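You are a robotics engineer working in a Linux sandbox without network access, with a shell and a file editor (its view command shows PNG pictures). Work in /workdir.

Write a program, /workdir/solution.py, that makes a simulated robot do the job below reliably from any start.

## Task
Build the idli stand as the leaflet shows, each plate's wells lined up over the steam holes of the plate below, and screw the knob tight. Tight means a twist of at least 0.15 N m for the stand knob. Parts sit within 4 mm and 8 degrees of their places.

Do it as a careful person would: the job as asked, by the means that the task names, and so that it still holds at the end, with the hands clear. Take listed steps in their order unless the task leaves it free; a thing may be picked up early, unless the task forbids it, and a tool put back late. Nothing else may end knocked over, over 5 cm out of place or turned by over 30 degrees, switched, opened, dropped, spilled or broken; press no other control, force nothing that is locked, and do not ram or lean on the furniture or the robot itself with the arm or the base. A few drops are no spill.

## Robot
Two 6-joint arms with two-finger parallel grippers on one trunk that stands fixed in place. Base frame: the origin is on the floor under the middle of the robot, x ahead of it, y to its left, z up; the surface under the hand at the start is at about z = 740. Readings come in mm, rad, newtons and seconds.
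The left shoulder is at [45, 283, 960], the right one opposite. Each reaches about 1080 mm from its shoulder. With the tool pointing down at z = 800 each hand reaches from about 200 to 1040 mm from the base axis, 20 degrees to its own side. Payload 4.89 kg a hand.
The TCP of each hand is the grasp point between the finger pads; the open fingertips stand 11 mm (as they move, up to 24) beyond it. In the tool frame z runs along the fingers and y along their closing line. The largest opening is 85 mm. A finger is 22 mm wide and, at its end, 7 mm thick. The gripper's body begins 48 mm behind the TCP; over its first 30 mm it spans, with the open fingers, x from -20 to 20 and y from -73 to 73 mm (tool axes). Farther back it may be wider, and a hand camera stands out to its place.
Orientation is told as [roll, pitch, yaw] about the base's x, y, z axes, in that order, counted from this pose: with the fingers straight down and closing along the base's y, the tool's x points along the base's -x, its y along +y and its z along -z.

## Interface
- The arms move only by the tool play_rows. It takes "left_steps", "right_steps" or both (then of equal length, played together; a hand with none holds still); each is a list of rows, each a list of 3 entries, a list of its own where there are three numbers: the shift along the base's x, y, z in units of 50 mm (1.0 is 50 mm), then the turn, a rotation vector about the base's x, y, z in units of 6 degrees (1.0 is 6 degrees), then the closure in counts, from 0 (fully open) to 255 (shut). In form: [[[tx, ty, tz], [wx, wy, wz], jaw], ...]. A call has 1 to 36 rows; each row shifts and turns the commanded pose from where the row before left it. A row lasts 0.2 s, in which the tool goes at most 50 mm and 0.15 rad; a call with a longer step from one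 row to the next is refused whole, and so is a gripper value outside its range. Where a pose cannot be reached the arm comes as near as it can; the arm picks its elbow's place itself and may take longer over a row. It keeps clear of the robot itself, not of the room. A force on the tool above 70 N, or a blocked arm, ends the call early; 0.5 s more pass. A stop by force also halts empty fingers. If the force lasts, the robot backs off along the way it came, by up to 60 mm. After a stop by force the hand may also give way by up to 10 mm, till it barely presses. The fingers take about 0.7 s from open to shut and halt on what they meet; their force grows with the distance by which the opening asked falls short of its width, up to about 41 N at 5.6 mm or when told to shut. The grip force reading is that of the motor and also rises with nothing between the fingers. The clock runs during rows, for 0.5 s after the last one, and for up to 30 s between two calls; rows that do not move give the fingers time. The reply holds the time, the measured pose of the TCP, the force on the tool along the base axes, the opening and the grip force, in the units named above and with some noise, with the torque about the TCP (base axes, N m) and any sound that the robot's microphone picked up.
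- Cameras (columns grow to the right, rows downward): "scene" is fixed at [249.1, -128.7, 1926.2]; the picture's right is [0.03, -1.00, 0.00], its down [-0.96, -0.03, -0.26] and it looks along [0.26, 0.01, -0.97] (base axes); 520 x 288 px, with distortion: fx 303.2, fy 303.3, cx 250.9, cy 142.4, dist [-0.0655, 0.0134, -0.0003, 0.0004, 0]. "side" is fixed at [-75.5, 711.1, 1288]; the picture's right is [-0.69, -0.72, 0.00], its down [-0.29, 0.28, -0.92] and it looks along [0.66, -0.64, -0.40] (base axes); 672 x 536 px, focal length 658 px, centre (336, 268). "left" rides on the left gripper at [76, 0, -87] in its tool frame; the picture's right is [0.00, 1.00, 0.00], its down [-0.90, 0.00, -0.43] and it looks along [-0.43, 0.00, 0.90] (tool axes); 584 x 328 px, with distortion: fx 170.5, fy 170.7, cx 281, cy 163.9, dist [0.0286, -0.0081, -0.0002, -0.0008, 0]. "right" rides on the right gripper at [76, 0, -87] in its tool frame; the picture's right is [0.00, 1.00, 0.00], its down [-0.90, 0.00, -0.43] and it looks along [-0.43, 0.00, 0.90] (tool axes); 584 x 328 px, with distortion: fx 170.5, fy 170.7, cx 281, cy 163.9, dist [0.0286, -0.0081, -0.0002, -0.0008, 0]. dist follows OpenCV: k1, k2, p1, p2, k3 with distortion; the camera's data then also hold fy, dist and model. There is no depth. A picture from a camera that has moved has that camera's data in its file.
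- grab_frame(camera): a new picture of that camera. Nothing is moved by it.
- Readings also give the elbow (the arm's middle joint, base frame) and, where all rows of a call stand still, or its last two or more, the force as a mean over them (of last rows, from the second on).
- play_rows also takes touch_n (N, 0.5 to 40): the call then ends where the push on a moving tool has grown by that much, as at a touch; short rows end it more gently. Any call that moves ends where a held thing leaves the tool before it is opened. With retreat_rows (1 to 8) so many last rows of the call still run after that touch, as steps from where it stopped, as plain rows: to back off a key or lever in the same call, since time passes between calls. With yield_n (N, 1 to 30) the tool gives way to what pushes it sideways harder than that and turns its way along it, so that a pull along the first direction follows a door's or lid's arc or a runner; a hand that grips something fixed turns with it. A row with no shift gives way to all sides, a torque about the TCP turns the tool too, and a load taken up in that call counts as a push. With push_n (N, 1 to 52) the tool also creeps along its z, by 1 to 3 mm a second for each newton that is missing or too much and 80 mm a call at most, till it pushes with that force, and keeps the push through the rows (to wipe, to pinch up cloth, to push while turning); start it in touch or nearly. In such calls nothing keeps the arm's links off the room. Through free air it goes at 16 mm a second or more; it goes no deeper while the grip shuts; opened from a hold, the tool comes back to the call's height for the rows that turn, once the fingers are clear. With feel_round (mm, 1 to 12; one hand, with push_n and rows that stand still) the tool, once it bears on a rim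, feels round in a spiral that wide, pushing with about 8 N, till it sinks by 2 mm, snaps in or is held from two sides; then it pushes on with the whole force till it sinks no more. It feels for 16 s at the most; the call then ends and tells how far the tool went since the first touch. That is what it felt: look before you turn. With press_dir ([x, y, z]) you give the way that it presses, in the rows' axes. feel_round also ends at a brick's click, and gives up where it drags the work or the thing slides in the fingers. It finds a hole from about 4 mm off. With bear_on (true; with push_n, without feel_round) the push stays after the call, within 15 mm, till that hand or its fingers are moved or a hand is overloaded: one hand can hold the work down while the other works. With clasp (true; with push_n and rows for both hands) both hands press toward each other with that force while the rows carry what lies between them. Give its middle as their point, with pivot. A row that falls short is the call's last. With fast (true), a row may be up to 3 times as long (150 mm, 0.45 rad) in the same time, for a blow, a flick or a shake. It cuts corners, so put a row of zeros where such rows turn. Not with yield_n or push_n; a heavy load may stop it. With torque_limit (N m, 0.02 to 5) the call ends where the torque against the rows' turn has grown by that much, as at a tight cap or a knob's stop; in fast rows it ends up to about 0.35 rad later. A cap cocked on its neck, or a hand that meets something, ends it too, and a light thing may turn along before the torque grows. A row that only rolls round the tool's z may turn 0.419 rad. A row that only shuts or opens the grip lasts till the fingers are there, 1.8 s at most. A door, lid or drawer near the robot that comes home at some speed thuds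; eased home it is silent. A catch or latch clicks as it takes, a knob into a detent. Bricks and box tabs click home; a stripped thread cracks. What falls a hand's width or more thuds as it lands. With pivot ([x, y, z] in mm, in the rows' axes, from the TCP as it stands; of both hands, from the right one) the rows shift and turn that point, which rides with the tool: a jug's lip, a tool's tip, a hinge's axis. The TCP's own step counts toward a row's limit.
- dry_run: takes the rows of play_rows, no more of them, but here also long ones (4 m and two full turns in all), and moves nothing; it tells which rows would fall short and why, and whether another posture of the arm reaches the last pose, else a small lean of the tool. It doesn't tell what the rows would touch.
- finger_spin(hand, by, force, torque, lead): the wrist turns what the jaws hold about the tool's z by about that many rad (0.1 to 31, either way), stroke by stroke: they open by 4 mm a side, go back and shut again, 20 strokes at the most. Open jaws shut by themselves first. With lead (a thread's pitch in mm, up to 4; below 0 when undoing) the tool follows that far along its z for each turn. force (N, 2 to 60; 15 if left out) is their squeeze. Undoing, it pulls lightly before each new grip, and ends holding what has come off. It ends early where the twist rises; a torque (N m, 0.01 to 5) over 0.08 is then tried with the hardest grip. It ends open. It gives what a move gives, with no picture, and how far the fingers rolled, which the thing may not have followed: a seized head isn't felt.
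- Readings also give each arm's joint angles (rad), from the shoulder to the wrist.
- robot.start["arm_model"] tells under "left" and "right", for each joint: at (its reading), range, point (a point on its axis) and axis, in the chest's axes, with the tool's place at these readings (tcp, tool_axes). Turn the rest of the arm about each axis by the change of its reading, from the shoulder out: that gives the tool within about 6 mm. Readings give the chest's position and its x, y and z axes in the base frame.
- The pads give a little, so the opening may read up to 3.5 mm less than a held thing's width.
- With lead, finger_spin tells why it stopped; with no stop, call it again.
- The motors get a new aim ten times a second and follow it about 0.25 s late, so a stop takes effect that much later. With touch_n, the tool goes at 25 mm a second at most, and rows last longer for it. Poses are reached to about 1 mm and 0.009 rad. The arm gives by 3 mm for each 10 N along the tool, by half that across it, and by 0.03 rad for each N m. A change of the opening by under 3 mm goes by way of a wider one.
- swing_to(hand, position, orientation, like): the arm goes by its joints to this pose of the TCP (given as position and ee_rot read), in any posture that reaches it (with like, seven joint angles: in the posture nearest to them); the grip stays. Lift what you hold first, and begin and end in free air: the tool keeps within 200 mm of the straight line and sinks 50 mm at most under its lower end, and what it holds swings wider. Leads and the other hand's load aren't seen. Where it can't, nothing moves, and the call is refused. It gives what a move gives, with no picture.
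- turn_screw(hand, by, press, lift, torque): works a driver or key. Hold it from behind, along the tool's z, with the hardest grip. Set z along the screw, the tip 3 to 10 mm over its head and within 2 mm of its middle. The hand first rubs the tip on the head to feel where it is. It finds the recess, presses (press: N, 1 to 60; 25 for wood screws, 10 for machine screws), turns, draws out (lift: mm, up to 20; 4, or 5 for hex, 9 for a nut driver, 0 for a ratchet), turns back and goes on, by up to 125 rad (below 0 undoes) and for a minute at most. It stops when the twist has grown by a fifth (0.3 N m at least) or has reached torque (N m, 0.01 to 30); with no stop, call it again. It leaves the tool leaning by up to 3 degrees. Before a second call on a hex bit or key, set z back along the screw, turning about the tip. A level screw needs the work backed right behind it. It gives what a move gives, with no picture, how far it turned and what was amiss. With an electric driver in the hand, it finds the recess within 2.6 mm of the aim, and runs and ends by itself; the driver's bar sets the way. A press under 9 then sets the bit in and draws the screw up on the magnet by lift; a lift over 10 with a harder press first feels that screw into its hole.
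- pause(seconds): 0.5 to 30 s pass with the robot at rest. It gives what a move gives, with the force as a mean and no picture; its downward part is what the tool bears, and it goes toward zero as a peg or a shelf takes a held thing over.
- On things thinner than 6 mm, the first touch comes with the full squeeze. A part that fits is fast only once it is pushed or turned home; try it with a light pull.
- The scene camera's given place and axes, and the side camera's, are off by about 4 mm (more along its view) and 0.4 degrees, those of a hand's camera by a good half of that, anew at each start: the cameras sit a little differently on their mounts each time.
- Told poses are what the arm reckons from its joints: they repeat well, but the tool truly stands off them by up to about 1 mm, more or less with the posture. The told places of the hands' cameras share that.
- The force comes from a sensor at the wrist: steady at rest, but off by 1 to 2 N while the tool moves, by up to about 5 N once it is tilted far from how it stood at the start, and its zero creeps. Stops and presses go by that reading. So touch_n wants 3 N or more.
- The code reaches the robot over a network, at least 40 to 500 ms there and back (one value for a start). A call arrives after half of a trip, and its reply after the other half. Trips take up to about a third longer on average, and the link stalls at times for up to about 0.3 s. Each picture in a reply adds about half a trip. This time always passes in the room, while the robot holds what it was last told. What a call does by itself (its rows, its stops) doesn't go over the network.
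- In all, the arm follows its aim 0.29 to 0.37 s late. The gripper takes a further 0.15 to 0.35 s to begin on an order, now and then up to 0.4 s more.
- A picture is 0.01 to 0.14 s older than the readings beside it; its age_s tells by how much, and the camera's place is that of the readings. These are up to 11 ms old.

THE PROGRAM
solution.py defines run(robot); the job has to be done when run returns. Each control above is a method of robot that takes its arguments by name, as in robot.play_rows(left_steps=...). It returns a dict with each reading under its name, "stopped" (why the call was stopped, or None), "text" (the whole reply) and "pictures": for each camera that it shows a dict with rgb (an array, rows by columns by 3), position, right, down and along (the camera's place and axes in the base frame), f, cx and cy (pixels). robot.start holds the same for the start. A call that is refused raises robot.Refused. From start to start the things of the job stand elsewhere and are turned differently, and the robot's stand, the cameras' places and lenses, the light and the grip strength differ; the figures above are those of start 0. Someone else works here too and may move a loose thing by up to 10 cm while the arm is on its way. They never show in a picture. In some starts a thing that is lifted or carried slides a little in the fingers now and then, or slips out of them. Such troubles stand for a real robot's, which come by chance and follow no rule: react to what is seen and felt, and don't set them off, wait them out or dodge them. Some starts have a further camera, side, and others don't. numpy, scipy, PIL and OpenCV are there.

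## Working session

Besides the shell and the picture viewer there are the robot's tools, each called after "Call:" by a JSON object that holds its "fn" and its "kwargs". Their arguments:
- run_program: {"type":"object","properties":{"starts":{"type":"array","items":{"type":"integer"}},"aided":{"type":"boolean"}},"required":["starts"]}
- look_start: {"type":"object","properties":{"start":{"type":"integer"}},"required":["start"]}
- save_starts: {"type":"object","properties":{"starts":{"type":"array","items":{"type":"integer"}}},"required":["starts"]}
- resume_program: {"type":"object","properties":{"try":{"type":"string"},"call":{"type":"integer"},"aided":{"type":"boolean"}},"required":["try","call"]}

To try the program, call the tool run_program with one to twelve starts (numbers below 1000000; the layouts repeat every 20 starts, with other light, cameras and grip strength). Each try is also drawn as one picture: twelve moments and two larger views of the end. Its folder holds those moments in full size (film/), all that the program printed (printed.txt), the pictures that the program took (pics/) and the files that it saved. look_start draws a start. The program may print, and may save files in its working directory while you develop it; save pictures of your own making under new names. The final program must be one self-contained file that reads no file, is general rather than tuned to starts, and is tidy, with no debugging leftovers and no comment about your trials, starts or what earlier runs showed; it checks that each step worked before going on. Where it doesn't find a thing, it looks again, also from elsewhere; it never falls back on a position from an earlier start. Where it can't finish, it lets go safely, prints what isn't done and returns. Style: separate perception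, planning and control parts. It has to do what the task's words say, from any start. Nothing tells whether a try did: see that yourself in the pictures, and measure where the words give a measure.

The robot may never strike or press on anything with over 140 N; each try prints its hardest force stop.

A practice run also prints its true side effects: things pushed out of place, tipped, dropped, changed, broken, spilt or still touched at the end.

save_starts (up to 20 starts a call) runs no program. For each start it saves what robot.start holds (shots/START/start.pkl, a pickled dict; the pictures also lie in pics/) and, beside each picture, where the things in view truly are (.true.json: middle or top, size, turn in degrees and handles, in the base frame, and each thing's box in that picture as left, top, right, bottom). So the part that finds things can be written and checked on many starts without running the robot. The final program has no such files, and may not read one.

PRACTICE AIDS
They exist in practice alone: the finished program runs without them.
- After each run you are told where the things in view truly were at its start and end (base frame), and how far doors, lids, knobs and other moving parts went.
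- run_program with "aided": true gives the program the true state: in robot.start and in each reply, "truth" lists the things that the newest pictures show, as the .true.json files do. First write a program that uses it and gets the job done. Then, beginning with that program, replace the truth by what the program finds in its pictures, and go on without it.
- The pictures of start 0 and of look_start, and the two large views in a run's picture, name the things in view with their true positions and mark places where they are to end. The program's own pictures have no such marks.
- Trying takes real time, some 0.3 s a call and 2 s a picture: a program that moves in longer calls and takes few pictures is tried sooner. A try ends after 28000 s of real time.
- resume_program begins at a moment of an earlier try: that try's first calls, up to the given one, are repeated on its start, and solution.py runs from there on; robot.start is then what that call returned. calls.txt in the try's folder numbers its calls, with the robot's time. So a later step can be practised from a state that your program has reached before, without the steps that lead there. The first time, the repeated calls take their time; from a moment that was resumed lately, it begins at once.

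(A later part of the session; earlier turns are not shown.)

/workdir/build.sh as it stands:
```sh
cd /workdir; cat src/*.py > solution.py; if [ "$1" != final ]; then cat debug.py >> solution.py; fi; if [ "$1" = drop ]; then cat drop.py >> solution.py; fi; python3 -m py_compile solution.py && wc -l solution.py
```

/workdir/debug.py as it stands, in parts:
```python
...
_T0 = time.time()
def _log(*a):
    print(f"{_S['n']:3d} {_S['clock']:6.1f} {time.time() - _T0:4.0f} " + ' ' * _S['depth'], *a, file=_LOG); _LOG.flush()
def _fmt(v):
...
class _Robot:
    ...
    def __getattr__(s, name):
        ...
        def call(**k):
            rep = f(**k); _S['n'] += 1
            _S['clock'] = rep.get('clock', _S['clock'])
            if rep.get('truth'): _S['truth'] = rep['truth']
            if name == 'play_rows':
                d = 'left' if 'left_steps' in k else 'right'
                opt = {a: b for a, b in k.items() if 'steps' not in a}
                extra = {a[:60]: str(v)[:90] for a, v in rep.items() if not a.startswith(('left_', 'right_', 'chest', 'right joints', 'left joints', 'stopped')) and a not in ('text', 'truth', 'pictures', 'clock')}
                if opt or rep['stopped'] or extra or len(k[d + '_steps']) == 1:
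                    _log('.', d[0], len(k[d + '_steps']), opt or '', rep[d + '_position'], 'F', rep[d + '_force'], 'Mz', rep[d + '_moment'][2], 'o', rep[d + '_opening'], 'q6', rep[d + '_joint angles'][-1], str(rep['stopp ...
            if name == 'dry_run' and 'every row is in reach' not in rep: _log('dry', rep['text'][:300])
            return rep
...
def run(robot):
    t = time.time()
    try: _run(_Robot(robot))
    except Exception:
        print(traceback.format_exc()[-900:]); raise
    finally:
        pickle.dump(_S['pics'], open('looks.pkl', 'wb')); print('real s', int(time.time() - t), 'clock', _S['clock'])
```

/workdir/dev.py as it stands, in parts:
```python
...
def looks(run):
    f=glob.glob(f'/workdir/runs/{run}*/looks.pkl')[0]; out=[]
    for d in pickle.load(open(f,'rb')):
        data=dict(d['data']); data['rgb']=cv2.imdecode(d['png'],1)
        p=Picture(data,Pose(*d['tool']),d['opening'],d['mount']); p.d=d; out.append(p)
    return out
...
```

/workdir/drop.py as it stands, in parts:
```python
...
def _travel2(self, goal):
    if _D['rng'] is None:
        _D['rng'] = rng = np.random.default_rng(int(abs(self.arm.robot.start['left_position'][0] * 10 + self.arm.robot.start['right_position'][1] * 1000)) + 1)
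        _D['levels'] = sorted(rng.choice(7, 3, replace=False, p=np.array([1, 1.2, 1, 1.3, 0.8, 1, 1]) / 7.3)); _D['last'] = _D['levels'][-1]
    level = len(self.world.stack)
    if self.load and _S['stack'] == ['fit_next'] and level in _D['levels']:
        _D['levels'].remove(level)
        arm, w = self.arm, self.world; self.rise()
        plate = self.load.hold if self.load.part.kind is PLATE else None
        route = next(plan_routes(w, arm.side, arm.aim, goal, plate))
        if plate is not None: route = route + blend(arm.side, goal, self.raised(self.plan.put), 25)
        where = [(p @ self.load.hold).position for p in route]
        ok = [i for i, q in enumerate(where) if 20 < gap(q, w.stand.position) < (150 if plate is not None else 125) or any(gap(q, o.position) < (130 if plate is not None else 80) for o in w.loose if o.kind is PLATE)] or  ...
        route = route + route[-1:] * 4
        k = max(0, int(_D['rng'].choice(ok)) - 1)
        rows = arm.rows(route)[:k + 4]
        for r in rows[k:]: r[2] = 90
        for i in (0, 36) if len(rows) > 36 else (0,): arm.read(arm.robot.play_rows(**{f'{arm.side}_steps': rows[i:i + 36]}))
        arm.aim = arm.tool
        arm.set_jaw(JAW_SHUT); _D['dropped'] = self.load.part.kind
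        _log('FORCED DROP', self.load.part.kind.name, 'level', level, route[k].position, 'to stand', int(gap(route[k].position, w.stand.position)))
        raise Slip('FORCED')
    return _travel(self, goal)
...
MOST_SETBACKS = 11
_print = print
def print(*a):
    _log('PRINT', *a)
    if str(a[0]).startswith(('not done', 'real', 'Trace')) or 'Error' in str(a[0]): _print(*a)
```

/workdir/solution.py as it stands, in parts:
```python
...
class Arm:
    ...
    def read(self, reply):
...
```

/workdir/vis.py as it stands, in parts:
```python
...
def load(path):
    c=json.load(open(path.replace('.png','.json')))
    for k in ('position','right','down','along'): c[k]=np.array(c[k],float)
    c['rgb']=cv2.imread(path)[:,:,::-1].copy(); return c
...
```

```bash
cd /workdir && python3 - <<'EOF'
s=open('debug.py').read()
s=s.replace("def _log(*a):\n    print(","_print = print\ndef _log(*a):\n    _print(")
s=s.replace("print(traceback.format_exc()[-900:]); raise","_log(traceback.format_exc()); _print('CRASH', traceback.format_exc()[-200:])")
open('debug.py','w').write(s)
s=open('drop.py').read().replace("_print = print\n","")
open('drop.py','w').write(s)
EOF
cat > smoke.py <<'EOF'
# kinematic fake robot replaying the nearest recorded pictures; only for catching exceptions
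import sys, os, pickle, glob, runpy, numpy as np, cv2
from scipy.spatial.transform import Rotation as R
rec=pickle.load(open(glob.glob(f'/workdir/runs/{sys.argv[1]}*/looks.pkl')[0],'rb')); LIMIT=int(sys.argv[2])
FD=np.diag([-1.,1,-1])
class Stop(BaseException): pass
class Robot:
    class Refused(Exception): pass
    def __init__(s):
        s.p={'left':np.array([507.,238,1086]),'right':np.array([617.,-265,1083])}; s.a={k:FD.copy() for k in s.p}; s.o={k:85. for k in s.p}; s.n=0; s.i=0; s.start=s.rep()
    def rep(s,stopped=None):
        s.n+=1
        if s.n>LIMIT: raise Stop
        d={'clock':s.n,'stopped':stopped,'text':'','pictures':{},'every row is in reach':1}
        for k in s.p: d.update({k+'_position':s.p[k].round(1).tolist(),k+'_ee_rot':R.from_matrix(s.a[k]@FD).as_euler('xyz').tolist(),k+'_opening':s.o[k],k+'_moment':[0,0,0],k+'_force':[0,0,0],k+'_joint angles':[0]*7})
        return d
    def dry_run(s,**k): return s.rep()
    def play_rows(s,**k):
        side='left' if 'left_steps' in k else 'right'
        for t,w,j in k[side+'_steps']:
            assert 0<=j<=255 and np.linalg.norm(t)<=1.0001, (t,j)
            s.p[side]=s.p[side]+50*np.array(t); s.a[side]=R.from_rotvec(6*np.array(w),degrees=True).as_matrix()@s.a[side]
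            s.o[side]=18.5 if j==255 else 42.8-(j-128)*.31
            if 'touch_n' in k and s.p[side][2]<764 and abs(s.a[side][2,2])>.99: s.p[side][2]=764; return s.rep('touch')
        if 'touch_n' in k and j==255 and k['touch_n']==4: s.p[side][2]+=8; return s.rep('touch')
        return s.rep()
    def grab_frame(s,camera):
        c=[(np.linalg.norm(d['tool'][0]-s.p[camera])+100*np.abs(d['tool'][1]-s.a[camera]).sum()+0.6*abs(i-s.i),i) for i,d in enumerate(rec) if d['side']==camera]
        s.i=min(c)[1]; d=rec[s.i]; r=s.rep(); r['truth']=d['truth']; r['pictures']={camera:{**d['data'],'rgb':cv2.imdecode(d['png'],1)}}; return r
os.makedirs('/tmp/smoke'+sys.argv[1],exist_ok=True); os.chdir('/tmp/smoke'+sys.argv[1])
try: runpy.run_path('/workdir/solution.py')['run'](Robot())
except Stop: print('limit')
EOF
sh build.sh drop; (timeout 400 python3 smoke.py 017_start46 700 > o1.txt 2>&1 &); timeout 400 python3 smoke.py 017_start44 700 2>&1 | tail -5 | cut -c1-300; sleep 5; tail -5 o1.txt | cut -c1-300; for d in 46 44; do grep -h "PRINT" /tmp/smoke017_start$d/log.txt | cut -c1-110 | head -24; echo; done
```

```text
2194 solution.py
not done (too many setbacks): fitting spacer, plate, spacer, plate, spacer, plate, knob and tightening the knob
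real s 58 clock 586
not done (too many setbacks): fitting spacer, plate, spacer, plate, spacer, plate, knob and tightening the knob
real s 43 clock 242
 79   80.0   10  PRINT setback: FORCED
108  109.0   13  PRINT setback: the stand cannot be made out
121  122.0   16  PRINT setback: the stand cannot be made out
134  135.0   20  PRINT setback: the stand cannot be made out
147  148.0   23  PRINT setback: the stand cannot be made out
160  161.0   26  PRINT setback: the stand cannot be made out
173  174.0   29  PRINT setback: the stand cannot be made out
186  187.0   32  PRINT setback: the stand cannot be made out
199  200.0   34  PRINT setback: the stand cannot be made out
212  213.0   38  PRINT setback: the stand cannot be made out
225  226.0   41  PRINT setback: the stand cannot be made out
238  239.0   44  PRINT setback: the stand cannot be made out
238  239.0   44  PRINT not done (too many setbacks): fitting spacer, plate, spacer, plate, spacer, plate, knob
241  242.0   44  PRINT real s 43 clock 242

 79   80.0   10  PRINT setback: FORCED
123  124.0   15  PRINT setback: the spacer met no seat
168  169.0   19  PRINT setback: the spacer met no seat
213  214.0   24  PRINT setback: the spacer met no seat
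258  259.0   28  PRINT setback: the spacer met no seat
303  304.0   32  PRINT setback: the spacer met no seat
348  349.0   36  PRINT setback: the spacer met no seat
393  394.0   41  PRINT setback: the spacer met no seat
438  439.0   45  PRINT setback: the spacer met no seat
483  484.0   50  PRINT setback: the spacer met no seat
528  529.0   54  PRINT setback: the spacer met no seat
573  574.0   59  PRINT setback: the spacer met no seat
573  574.0   59  PRINT not done (too many setbacks): fitting spacer, plate, spacer, plate, spacer, plate, knob
585  586.0   59  PRINT real s 58 clock 586
```

Call:
{"fn": "run_program", "kwargs": {"starts": [40,41,42,43,44,46,47,48,49,50,52,53], "aided": true}}

```text
start 40: the program ran to its end; ended at 723 s after 499 calls; force stops 0; side effects: none; picture: runs/020_start40/film.png
truly, at the start (base frame, mm): idli stand foot middle [421.0, -176.0, 811.0], turned -25.0 degrees; spacer middle [466.0, -582.0, 750.0], turned 72.0 degrees; four-well plate middle [688.0, 98.0, 754.0], turned -128.0 degrees; spacer middle [627.0, -498.0, 750.0], turned 119.0 degrees; four-well plate middle [653.0, -282.0, 754.0], turned -76.0 degrees; spacer middle [452.0, -372.0, 750.0], turned -176.0 degrees; four-well plate middle [769.0, 370.0, 754.0], turned 170.0 degrees; stand knob middle [819.0, -76.0, 753.0], turned -137.0 degrees
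truly, at the end (base frame, mm): idli stand foot middle [413.0, -184.0, 811.0], turned -25.0 degrees; four-well plate middle [413.0, -184.0, 814.0], turned -160.0 degrees; spacer middle [431.0, -228.0, 811.0], turned -106.0 degrees; four-well plate middle [413.0, -184.0, 774.0], turned -115.0 degrees; spacer middle [412.0, -184.0, 758.0], turned -137.0 degrees; four-well plate middle [769.0, 370.0, 754.0], turned 170.0 degrees; stand knob middle [819.0, -76.0, 753.0], turned -137.0 degrees
not done (too many setbacks): fitting spacer, plate, knob and tightening the knob
real s 1147 clock 723.3

start 41: the program ran to its end; ended at 737 s after 542 calls; force stops 0; side effects: none; picture: runs/020_start41/film.png
truly, at the start (base frame, mm): idli stand foot middle [610.0, 304.0, 811.0], turned -152.0 degrees; spacer middle [780.0, -378.0, 750.0], turned -97.0 degrees; four-well plate middle [871.0, 115.0, 754.0], turned -63.0 degrees; spacer middle [651.0, -446.0, 750.0], turned -132.0 degrees; four-well plate middle [678.0, -204.0, 754.0], turned -88.0 degrees; spacer middle [601.0, -341.0, 750.0], turned -134.0 degrees; four-well plate middle [964.0, 431.0, 754.0], turned -104.0 degrees; stand knob middle [836.0, -147.0, 753.0], turned -70.0 degrees
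truly, at the end (base frame, mm): idli stand foot middle [610.0, 315.0, 811.0], turned -152.0 degrees; spacer middle [900.0, -335.0, 749.0], turned -24.0 degrees; four-well plate middle [610.0, 315.0, 774.0], turned -61.0 degrees; spacer middle [610.0, 316.0, 798.0], turned -68.0 degrees; four-well plate middle [678.0, -204.0, 754.0], turned -88.0 degrees; spacer middle [610.0, 315.0, 758.0], turned -98.0 degrees; four-well plate middle [610.0, 314.0, 814.0], turned -106.0 degrees; stand knob middle [836.0, -147.0, 753.0], turned -70.0 degrees
not done (too many setbacks): fitting spacer, plate, knob and tightening the knob
real s 1147 clock 736.7

start 42: the program ran to its end; ended at 1159 s after 902 calls; force stops 0; side effects: none; picture: runs/020_start42/film.png
truly, at the start (base frame, mm): idli stand foot middle [753.0, -10.0, 811.0], turned -81.0 degrees; spacer middle [604.0, -378.0, 750.0], turned -179.0 degrees; four-well plate middle [794.0, 189.0, 754.0], turned -91.0 degrees; spacer middle [842.0, -226.0, 750.0], turned 160.0 degrees; four-well plate middle [624.0, -236.0, 754.0], turned -165.0 degrees; spacer middle [792.0, -462.0, 750.0], turned -145.0 degrees; four-well plate middle [839.0, 463.0, 754.0], turned -164.0 degrees; stand knob middle [782.0, -378.0, 753.0], turned 28.0 degrees; leaflet middle [986.0, -208.0, 873.0], turned -92.0 degrees
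truly, at the end (base frame, mm): idli stand foot middle [723.0, 21.0, 811.0], turned -81.0 degrees; spacer middle [723.0, 22.0, 798.0], turned 166.0 degrees; four-well plate middle [723.0, 22.0, 774.0], turned -83.0 degrees; spacer middle [723.0, 21.0, 758.0], turned 47.0 degrees; four-well plate middle [723.0, 21.0, 814.0], turned -129.0 degrees; spacer middle [722.0, 21.0, 838.0], turned -135.0 degrees; four-well plate middle [723.0, 21.0, 854.0], turned -173.0 degrees; stand knob middle [723.0, 21.0, 887.0], turned -111.0 degrees
real s 1749 clock 1159.2

start 43: the program ran to its end; ended at 737 s after 501 calls; force stops 0; side effects: none; picture: runs/020_start43/film.png
truly, at the start (base frame, mm): idli stand foot middle [467.0, -17.0, 811.0], turned 173.0 degrees; spacer middle [678.0, -492.0, 750.0], turned 9.0 degrees; four-well plate middle [803.0, 110.0, 754.0], turned -5.0 degrees; spacer middle [467.0, -209.0, 750.0], turned 132.0 degrees; four-well plate middle [634.0, -283.0, 754.0], turned -37.0 degrees; spacer middle [794.0, -495.0, 750.0], turned 37.0 degrees; four-well plate middle [684.0, 388.0, 754.0], turned 172.0 degrees; stand knob middle [823.0, -362.0, 753.0], turned 122.0 degrees
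truly, at the end (base frame, mm): idli stand foot middle [467.0, -16.0, 811.0], turned 173.0 degrees; spacer middle [467.0, -16.0, 758.0], turned 49.0 degrees; four-well plate middle [467.0, -16.0, 815.0], turned -49.0 degrees; spacer middle [468.0, -74.0, 754.0], turned 137.0 degrees; four-well plate middle [467.0, -16.0, 775.0], turned -4.0 degrees; spacer middle [467.0, -16.0, 799.0], turned 74.0 degrees; four-well plate middle [684.0, 388.0, 754.0], turned 172.0 degrees; stand knob middle [823.0, -362.0, 753.0], turned 122.0 degrees
not done (too many setbacks): fitting spacer, plate, knob and tightening the knob
real s 1140 clock 737.0

start 44: the program ran to its end; ended at 554 s after 408 calls; force stops 0; side effects: none; picture: runs/020_start44/film.png
truly, at the start (base frame, mm): idli stand foot middle [713.0, -79.0, 811.0], turned -104.0 degrees; spacer middle [842.0, -441.0, 750.0], turned -80.0 degrees; four-well plate middle [709.0, 168.0, 754.0], turned -95.0 degrees; spacer middle [514.0, -405.0, 750.0], turned 126.0 degrees; four-well plate middle [685.0, -322.0, 754.0], turned -105.0 degrees; spacer middle [864.0, -366.0, 750.0], turned 31.0 degrees; four-well plate middle [817.0, 427.0, 754.0], turned 21.0 degrees; stand knob middle [753.0, -486.0, 753.0], turned 173.0 degrees
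truly, at the end (base frame, mm): idli stand foot middle [714.0, -79.0, 811.0], turned -104.0 degrees; spacer middle [714.0, -79.0, 798.0], turned -171.0 degrees; four-well plate middle [715.0, -78.0, 814.0], turned -149.0 degrees; spacer middle [716.0, -123.0, 775.0], turned 67.0 degrees; four-well plate middle [715.0, -78.0, 774.0], turned -105.0 degrees; spacer middle [715.0, -79.0, 758.0], turned 54.0 degrees; four-well plate middle [817.0, 427.0, 754.0], turned 21.0 degrees; stand knob middle [753.0, -486.0, 753.0], turned 173.0 degrees
not done (too many setbacks): fitting spacer, plate, knob and tightening the knob
real s 924 clock 553.8

start 46: the program ran to its end; ended at 1028 s after 636 calls; force stops 0; side effects: none; picture: runs/020_start46/film.png
truly, at the start (base frame, mm): idli stand foot middle [725.0, -171.0, 811.0], turned -88.0 degrees; spacer middle [815.0, -642.0, 750.0], turned 82.0 degrees; four-well plate middle [638.0, 59.0, 754.0], turned -68.0 degrees; spacer middle [498.0, -490.0, 750.0], turned -171.0 degrees; four-well plate middle [771.0, -397.0, 754.0], turned -167.0 degrees; spacer middle [591.0, -526.0, 750.0], turned -28.0 degrees; four-well plate middle [982.0, 75.0, 754.0], turned -145.0 degrees; stand knob middle [844.0, -202.0, 753.0], turned -79.0 degrees; leaflet middle [1041.0, -407.0, 873.0], turned -94.0 degrees
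truly, at the end (base frame, mm): idli stand foot middle [710.0, -194.0, 811.0], turned -91.0 degrees; spacer middle [711.0, -195.0, 838.0], turned 113.0 degrees; four-well plate middle [711.0, -194.0, 774.0], turned -91.0 degrees; spacer middle [711.0, -194.0, 798.0], turned -118.0 degrees; four-well plate middle [711.0, -194.0, 814.0], turned -135.0 degrees; spacer middle [710.0, -195.0, 758.0], turned 35.0 degrees; four-well plate middle [711.0, -194.0, 854.0], turned -179.0 degrees; stand knob middle [710.0, -194.0, 887.0], turned -148.0 degrees
real s 1612 clock 1027.5

start 47: the program ran to its end; ended at 1453 s after 1040 calls; force stops 0; side effects: idli tier was dropped, not set down; picture: runs/020_start47/film.png
truly, at the start (base frame, mm): idli stand foot middle [576.0, -145.0, 811.0], turned -158.0 degrees; spacer middle [774.0, -388.0, 750.0], turned 100.0 degrees; four-well plate middle [632.0, 92.0, 754.0], turned -106.0 degrees; spacer middle [389.0, -209.0, 750.0], turned -72.0 degrees; four-well plate middle [638.0, -398.0, 754.0], turned 173.0 degrees; spacer middle [505.0, -512.0, 750.0], turned 164.0 degrees; four-well plate middle [847.0, 338.0, 754.0], turned 168.0 degrees; stand knob middle [797.0, -315.0, 753.0], turned -151.0 degrees; leaflet middle [949.0, -363.0, 873.0], turned -95.0 degrees
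truly, at the end (base frame, mm): idli stand foot middle [548.0, -100.0, 811.0], turned -156.0 degrees; spacer middle [549.0, -100.0, 798.0], turned 122.0 degrees; four-well plate middle [549.0, -100.0, 814.0], turned -111.0 degrees; spacer middle [548.0, -100.0, 758.0], turned -62.0 degrees; four-well plate middle [549.0, -100.0, 774.0], turned -156.0 degrees; spacer middle [549.0, -99.0, 838.0], turned -96.0 degrees; four-well plate middle [548.0, -99.0, 854.0], turned 118.0 degrees; stand knob middle [548.0, -100.0, 887.0], turned 122.0 degrees
real s 2238 clock 1453.3

start 48: the program ran to its end; ended at 938 s after 622 calls; force stops 0; side effects: none; picture: runs/020_start48/film.png
truly, at the start (base frame, mm): idli stand foot middle [649.0, -62.0, 811.0], turned -82.0 degrees; spacer middle [472.0, -368.0, 750.0], turned -93.0 degrees; four-well plate middle [704.0, 158.0, 754.0], turned 99.0 degrees; spacer middle [345.0, -301.0, 750.0], turned 60.0 degrees; four-well plate middle [648.0, -305.0, 754.0], turned -102.0 degrees; spacer middle [814.0, -391.0, 750.0], turned -21.0 degrees; four-well plate middle [808.0, 409.0, 754.0], turned -115.0 degrees; stand knob middle [814.0, -162.0, 753.0], turned -81.0 degrees
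truly, at the end (base frame, mm): idli stand foot middle [649.0, -64.0, 811.0], turned -82.0 degrees; spacer middle [439.0, -438.0, 750.0], turned -84.0 degrees; four-well plate middle [672.0, -32.0, 818.0], turned 100.0 degrees; spacer middle [345.0, -301.0, 750.0], turned 60.0 degrees; four-well plate middle [648.0, -305.0, 754.0], turned -102.0 degrees; spacer middle [649.0, -65.0, 758.0], turned 126.0 degrees; four-well plate middle [808.0, 409.0, 754.0], turned -115.0 degrees; stand knob middle [814.0, -162.0, 753.0], turned -81.0 degrees
not done (a plate is not to be found): fitting plate, spacer, plate, spacer, plate, knob and tightening the knob
real s 1310 clock 938.3

start 49: the program ran to its end; ended at 1403 s after 1034 calls; force stops 0; side effects: none; picture: runs/020_start49/film.png
truly, at the start (base frame, mm): idli stand foot middle [460.0, -39.0, 811.0], turned -61.0 degrees; spacer middle [465.0, -326.0, 750.0], turned 174.0 degrees; four-well plate middle [566.0, 256.0, 754.0], turned 123.0 degrees; spacer middle [482.0, -412.0, 750.0], turned 0.0 degrees; four-well plate middle [663.0, -294.0, 754.0], turned -49.0 degrees; spacer middle [471.0, -279.0, 750.0], turned 2.0 degrees; four-well plate middle [881.0, 85.0, 754.0], turned -116.0 degrees; stand knob middle [792.0, -505.0, 753.0], turned -108.0 degrees; leaflet middle [944.0, -330.0, 873.0], turned -86.0 degrees
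truly, at the end (base frame, mm): idli stand foot middle [373.0, 62.0, 811.0], turned -62.0 degrees; spacer middle [373.0, 62.0, 798.0], turned 180.0 degrees; four-well plate middle [373.0, 62.0, 774.0], turned 119.0 degrees; spacer middle [374.0, 62.0, 838.0], turned 92.0 degrees; four-well plate middle [373.0, 62.0, 814.0], turned -16.0 degrees; spacer middle [374.0, 61.0, 758.0], turned 48.0 degrees; four-well plate middle [374.0, 62.0, 854.0], turned 122.0 degrees; stand knob middle [514.0, -106.0, 753.0], turned -80.0 degrees
not done (too many setbacks): fitting knob and tightening the knob
real s 2072 clock 1402.9

start 50: the program ran to its end; ended at 1059 s after 601 calls; force stops 0; side effects: none; picture: runs/020_start50/film.png
truly, at the start (base frame, mm): idli stand foot middle [578.0, 42.0, 811.0], turned -99.0 degrees; spacer middle [676.0, -399.0, 750.0], turned 125.0 degrees; four-well plate middle [565.0, 255.0, 754.0], turned -80.0 degrees; spacer middle [541.0, -405.0, 750.0], turned -70.0 degrees; four-well plate middle [567.0, -192.0, 754.0], turned -77.0 degrees; spacer middle [409.0, -63.0, 750.0], turned 0.0 degrees; four-well plate middle [724.0, 507.0, 754.0], turned -142.0 degrees; stand knob middle [746.0, 64.0, 753.0], turned -158.0 degrees; leaflet middle [850.0, -220.0, 873.0], turned -89.0 degrees
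truly, at the end (base frame, mm): idli stand foot middle [579.0, 41.0, 811.0], turned -99.0 degrees; spacer middle [579.0, 41.0, 798.0], turned 168.0 degrees; four-well plate middle [579.0, 41.0, 774.0], turned -98.0 degrees; spacer middle [609.0, -4.0, 809.0], turned -94.0 degrees; four-well plate middle [579.0, 41.0, 814.0], turned -54.0 degrees; spacer middle [579.0, 41.0, 758.0], turned 16.0 degrees; four-well plate middle [724.0, 507.0, 754.0], turned -142.0 degrees; stand knob middle [746.0, 64.0, 753.0], turned -158.0 degrees
not done (too many setbacks): fitting spacer, plate, knob and tightening the knob
real s 1513 clock 1058.9

start 52: the program ran to its end; ended at 780 s after 532 calls; force stops 0; side effects: none; picture: runs/020_start52/film.png
truly, at the start (base frame, mm): idli stand foot middle [548.0, 13.0, 811.0], turned -75.0 degrees; spacer middle [338.0, -117.0, 750.0], turned 97.0 degrees; four-well plate middle [808.0, 69.0, 754.0], turned 148.0 degrees; spacer middle [724.0, -523.0, 750.0], turned -104.0 degrees; four-well plate middle [558.0, -234.0, 754.0], turned 176.0 degrees; spacer middle [693.0, -107.0, 750.0], turned 63.0 degrees; four-well plate middle [632.0, 460.0, 754.0], turned 133.0 degrees; stand knob middle [367.0, -327.0, 753.0], turned 34.0 degrees; leaflet middle [883.0, -377.0, 873.0], turned -88.0 degrees
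truly, at the end (base frame, mm): idli stand foot middle [549.0, 16.0, 811.0], turned -75.0 degrees; spacer middle [549.0, 15.0, 798.0], turned 110.0 degrees; four-well plate middle [549.0, 16.0, 814.0], turned 150.0 degrees; spacer middle [549.0, 16.0, 838.0], turned -53.0 degrees; four-well plate middle [549.0, 15.0, 774.0], turned -165.0 degrees; spacer middle [549.0, 16.0, 758.0], turned 93.0 degrees; four-well plate middle [549.0, 16.0, 854.0], turned 106.0 degrees; stand knob middle [549.0, 16.0, 887.0], turned 40.0 degrees
real s 1255 clock 780.1

start 53: the program ran to its end; ended at 1762 s after 1199 calls; force stops 0; side effects: idli tier was dropped, not set down; idli tier was dropped, not set down; picture: runs/020_start53/film.png
truly, at the start (base frame, mm): idli stand foot middle [576.0, -55.0, 811.0], turned -180.0 degrees; spacer middle [592.0, -563.0, 750.0], turned -26.0 degrees; four-well plate middle [677.0, 161.0, 754.0], turned -101.0 degrees; spacer middle [756.0, -281.0, 750.0], turned 5.0 degrees; four-well plate middle [561.0, -327.0, 754.0], turned -96.0 degrees; spacer middle [705.0, -229.0, 750.0], turned 160.0 degrees; four-well plate middle [871.0, 397.0, 754.0], turned 78.0 degrees; stand knob middle [699.0, -486.0, 753.0], turned -49.0 degrees; leaflet middle [887.0, -452.0, 873.0], turned -90.0 degrees
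truly, at the end (base frame, mm): idli stand foot middle [576.0, -60.0, 811.0], turned 180.0 degrees; spacer middle [576.0, -59.0, 798.0], turned 52.0 degrees; four-well plate middle [576.0, -59.0, 774.0], turned -90.0 degrees; spacer middle [576.0, -60.0, 758.0], turned 42.0 degrees; four-well plate middle [576.0, -59.0, 814.0], turned -45.0 degrees; spacer middle [787.0, -348.0, 749.0], turned -135.0 degrees; four-well plate middle [871.0, 397.0, 754.0], turned 78.0 degrees; stand knob middle [699.0, -486.0, 753.0], turned -49.0 degrees
real s 2448 clock 1761.6
```

```bash
cd /workdir && ls && cat build.sh && wc -l src/*.py && ls runs | tail -30
```

```text
__pycache__
a.txt
b.txt
base.py
build.sh
debug.py
dev.py
drop.py
ed.py
kin.py
lg.py
lg2.py
m1.py
m2.py
m3.py
mount0.npy
o1.txt
o2.txt
pics
runs
shots
slips.py
smoke.py
sol_013.py
sol_016.py
solution.py
src
src_013
src_016
src_017
start0
t1.py
t10.py
t11.py
t12.py
t13.py
t14.py
t15.py
t16.py
t17.py
t18.py
t19.py
t2.py
t20.py
t21.py
t3.py
t4.py
t5.py
t6.py
t7.py
t8.py
t9.py
tab.py
undef.py
vis.py
x.npy
cd /workdir; cat src/*.py > solution.py; if [ "$1" != final ]; then cat debug.py >> solution.py; fi; if [ "$1" = drop ]; then cat drop.py >> solution.py; fi; python3 -m py_compile solution.py && wc -l solution.py
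   151 src/0_head.py
   533 src/1_perception.py
   507 src/2_planning.py
   132 src/3_control.py
   715 src/4_job.py
  2038 total
017_start49
017_start50
017_start52
017_start53
018_start65
018_start71
019_start40
019_start41
019_start42
019_start43
019_start44
019_start46
019_start47
019_start48
019_start49
019_start50
019_start52
019_start53
020_start40
020_start41
020_start42
020_start43
020_start44
020_start46
020_start47
020_start48
020_start49
020_start50
020_start52
020_start53
```

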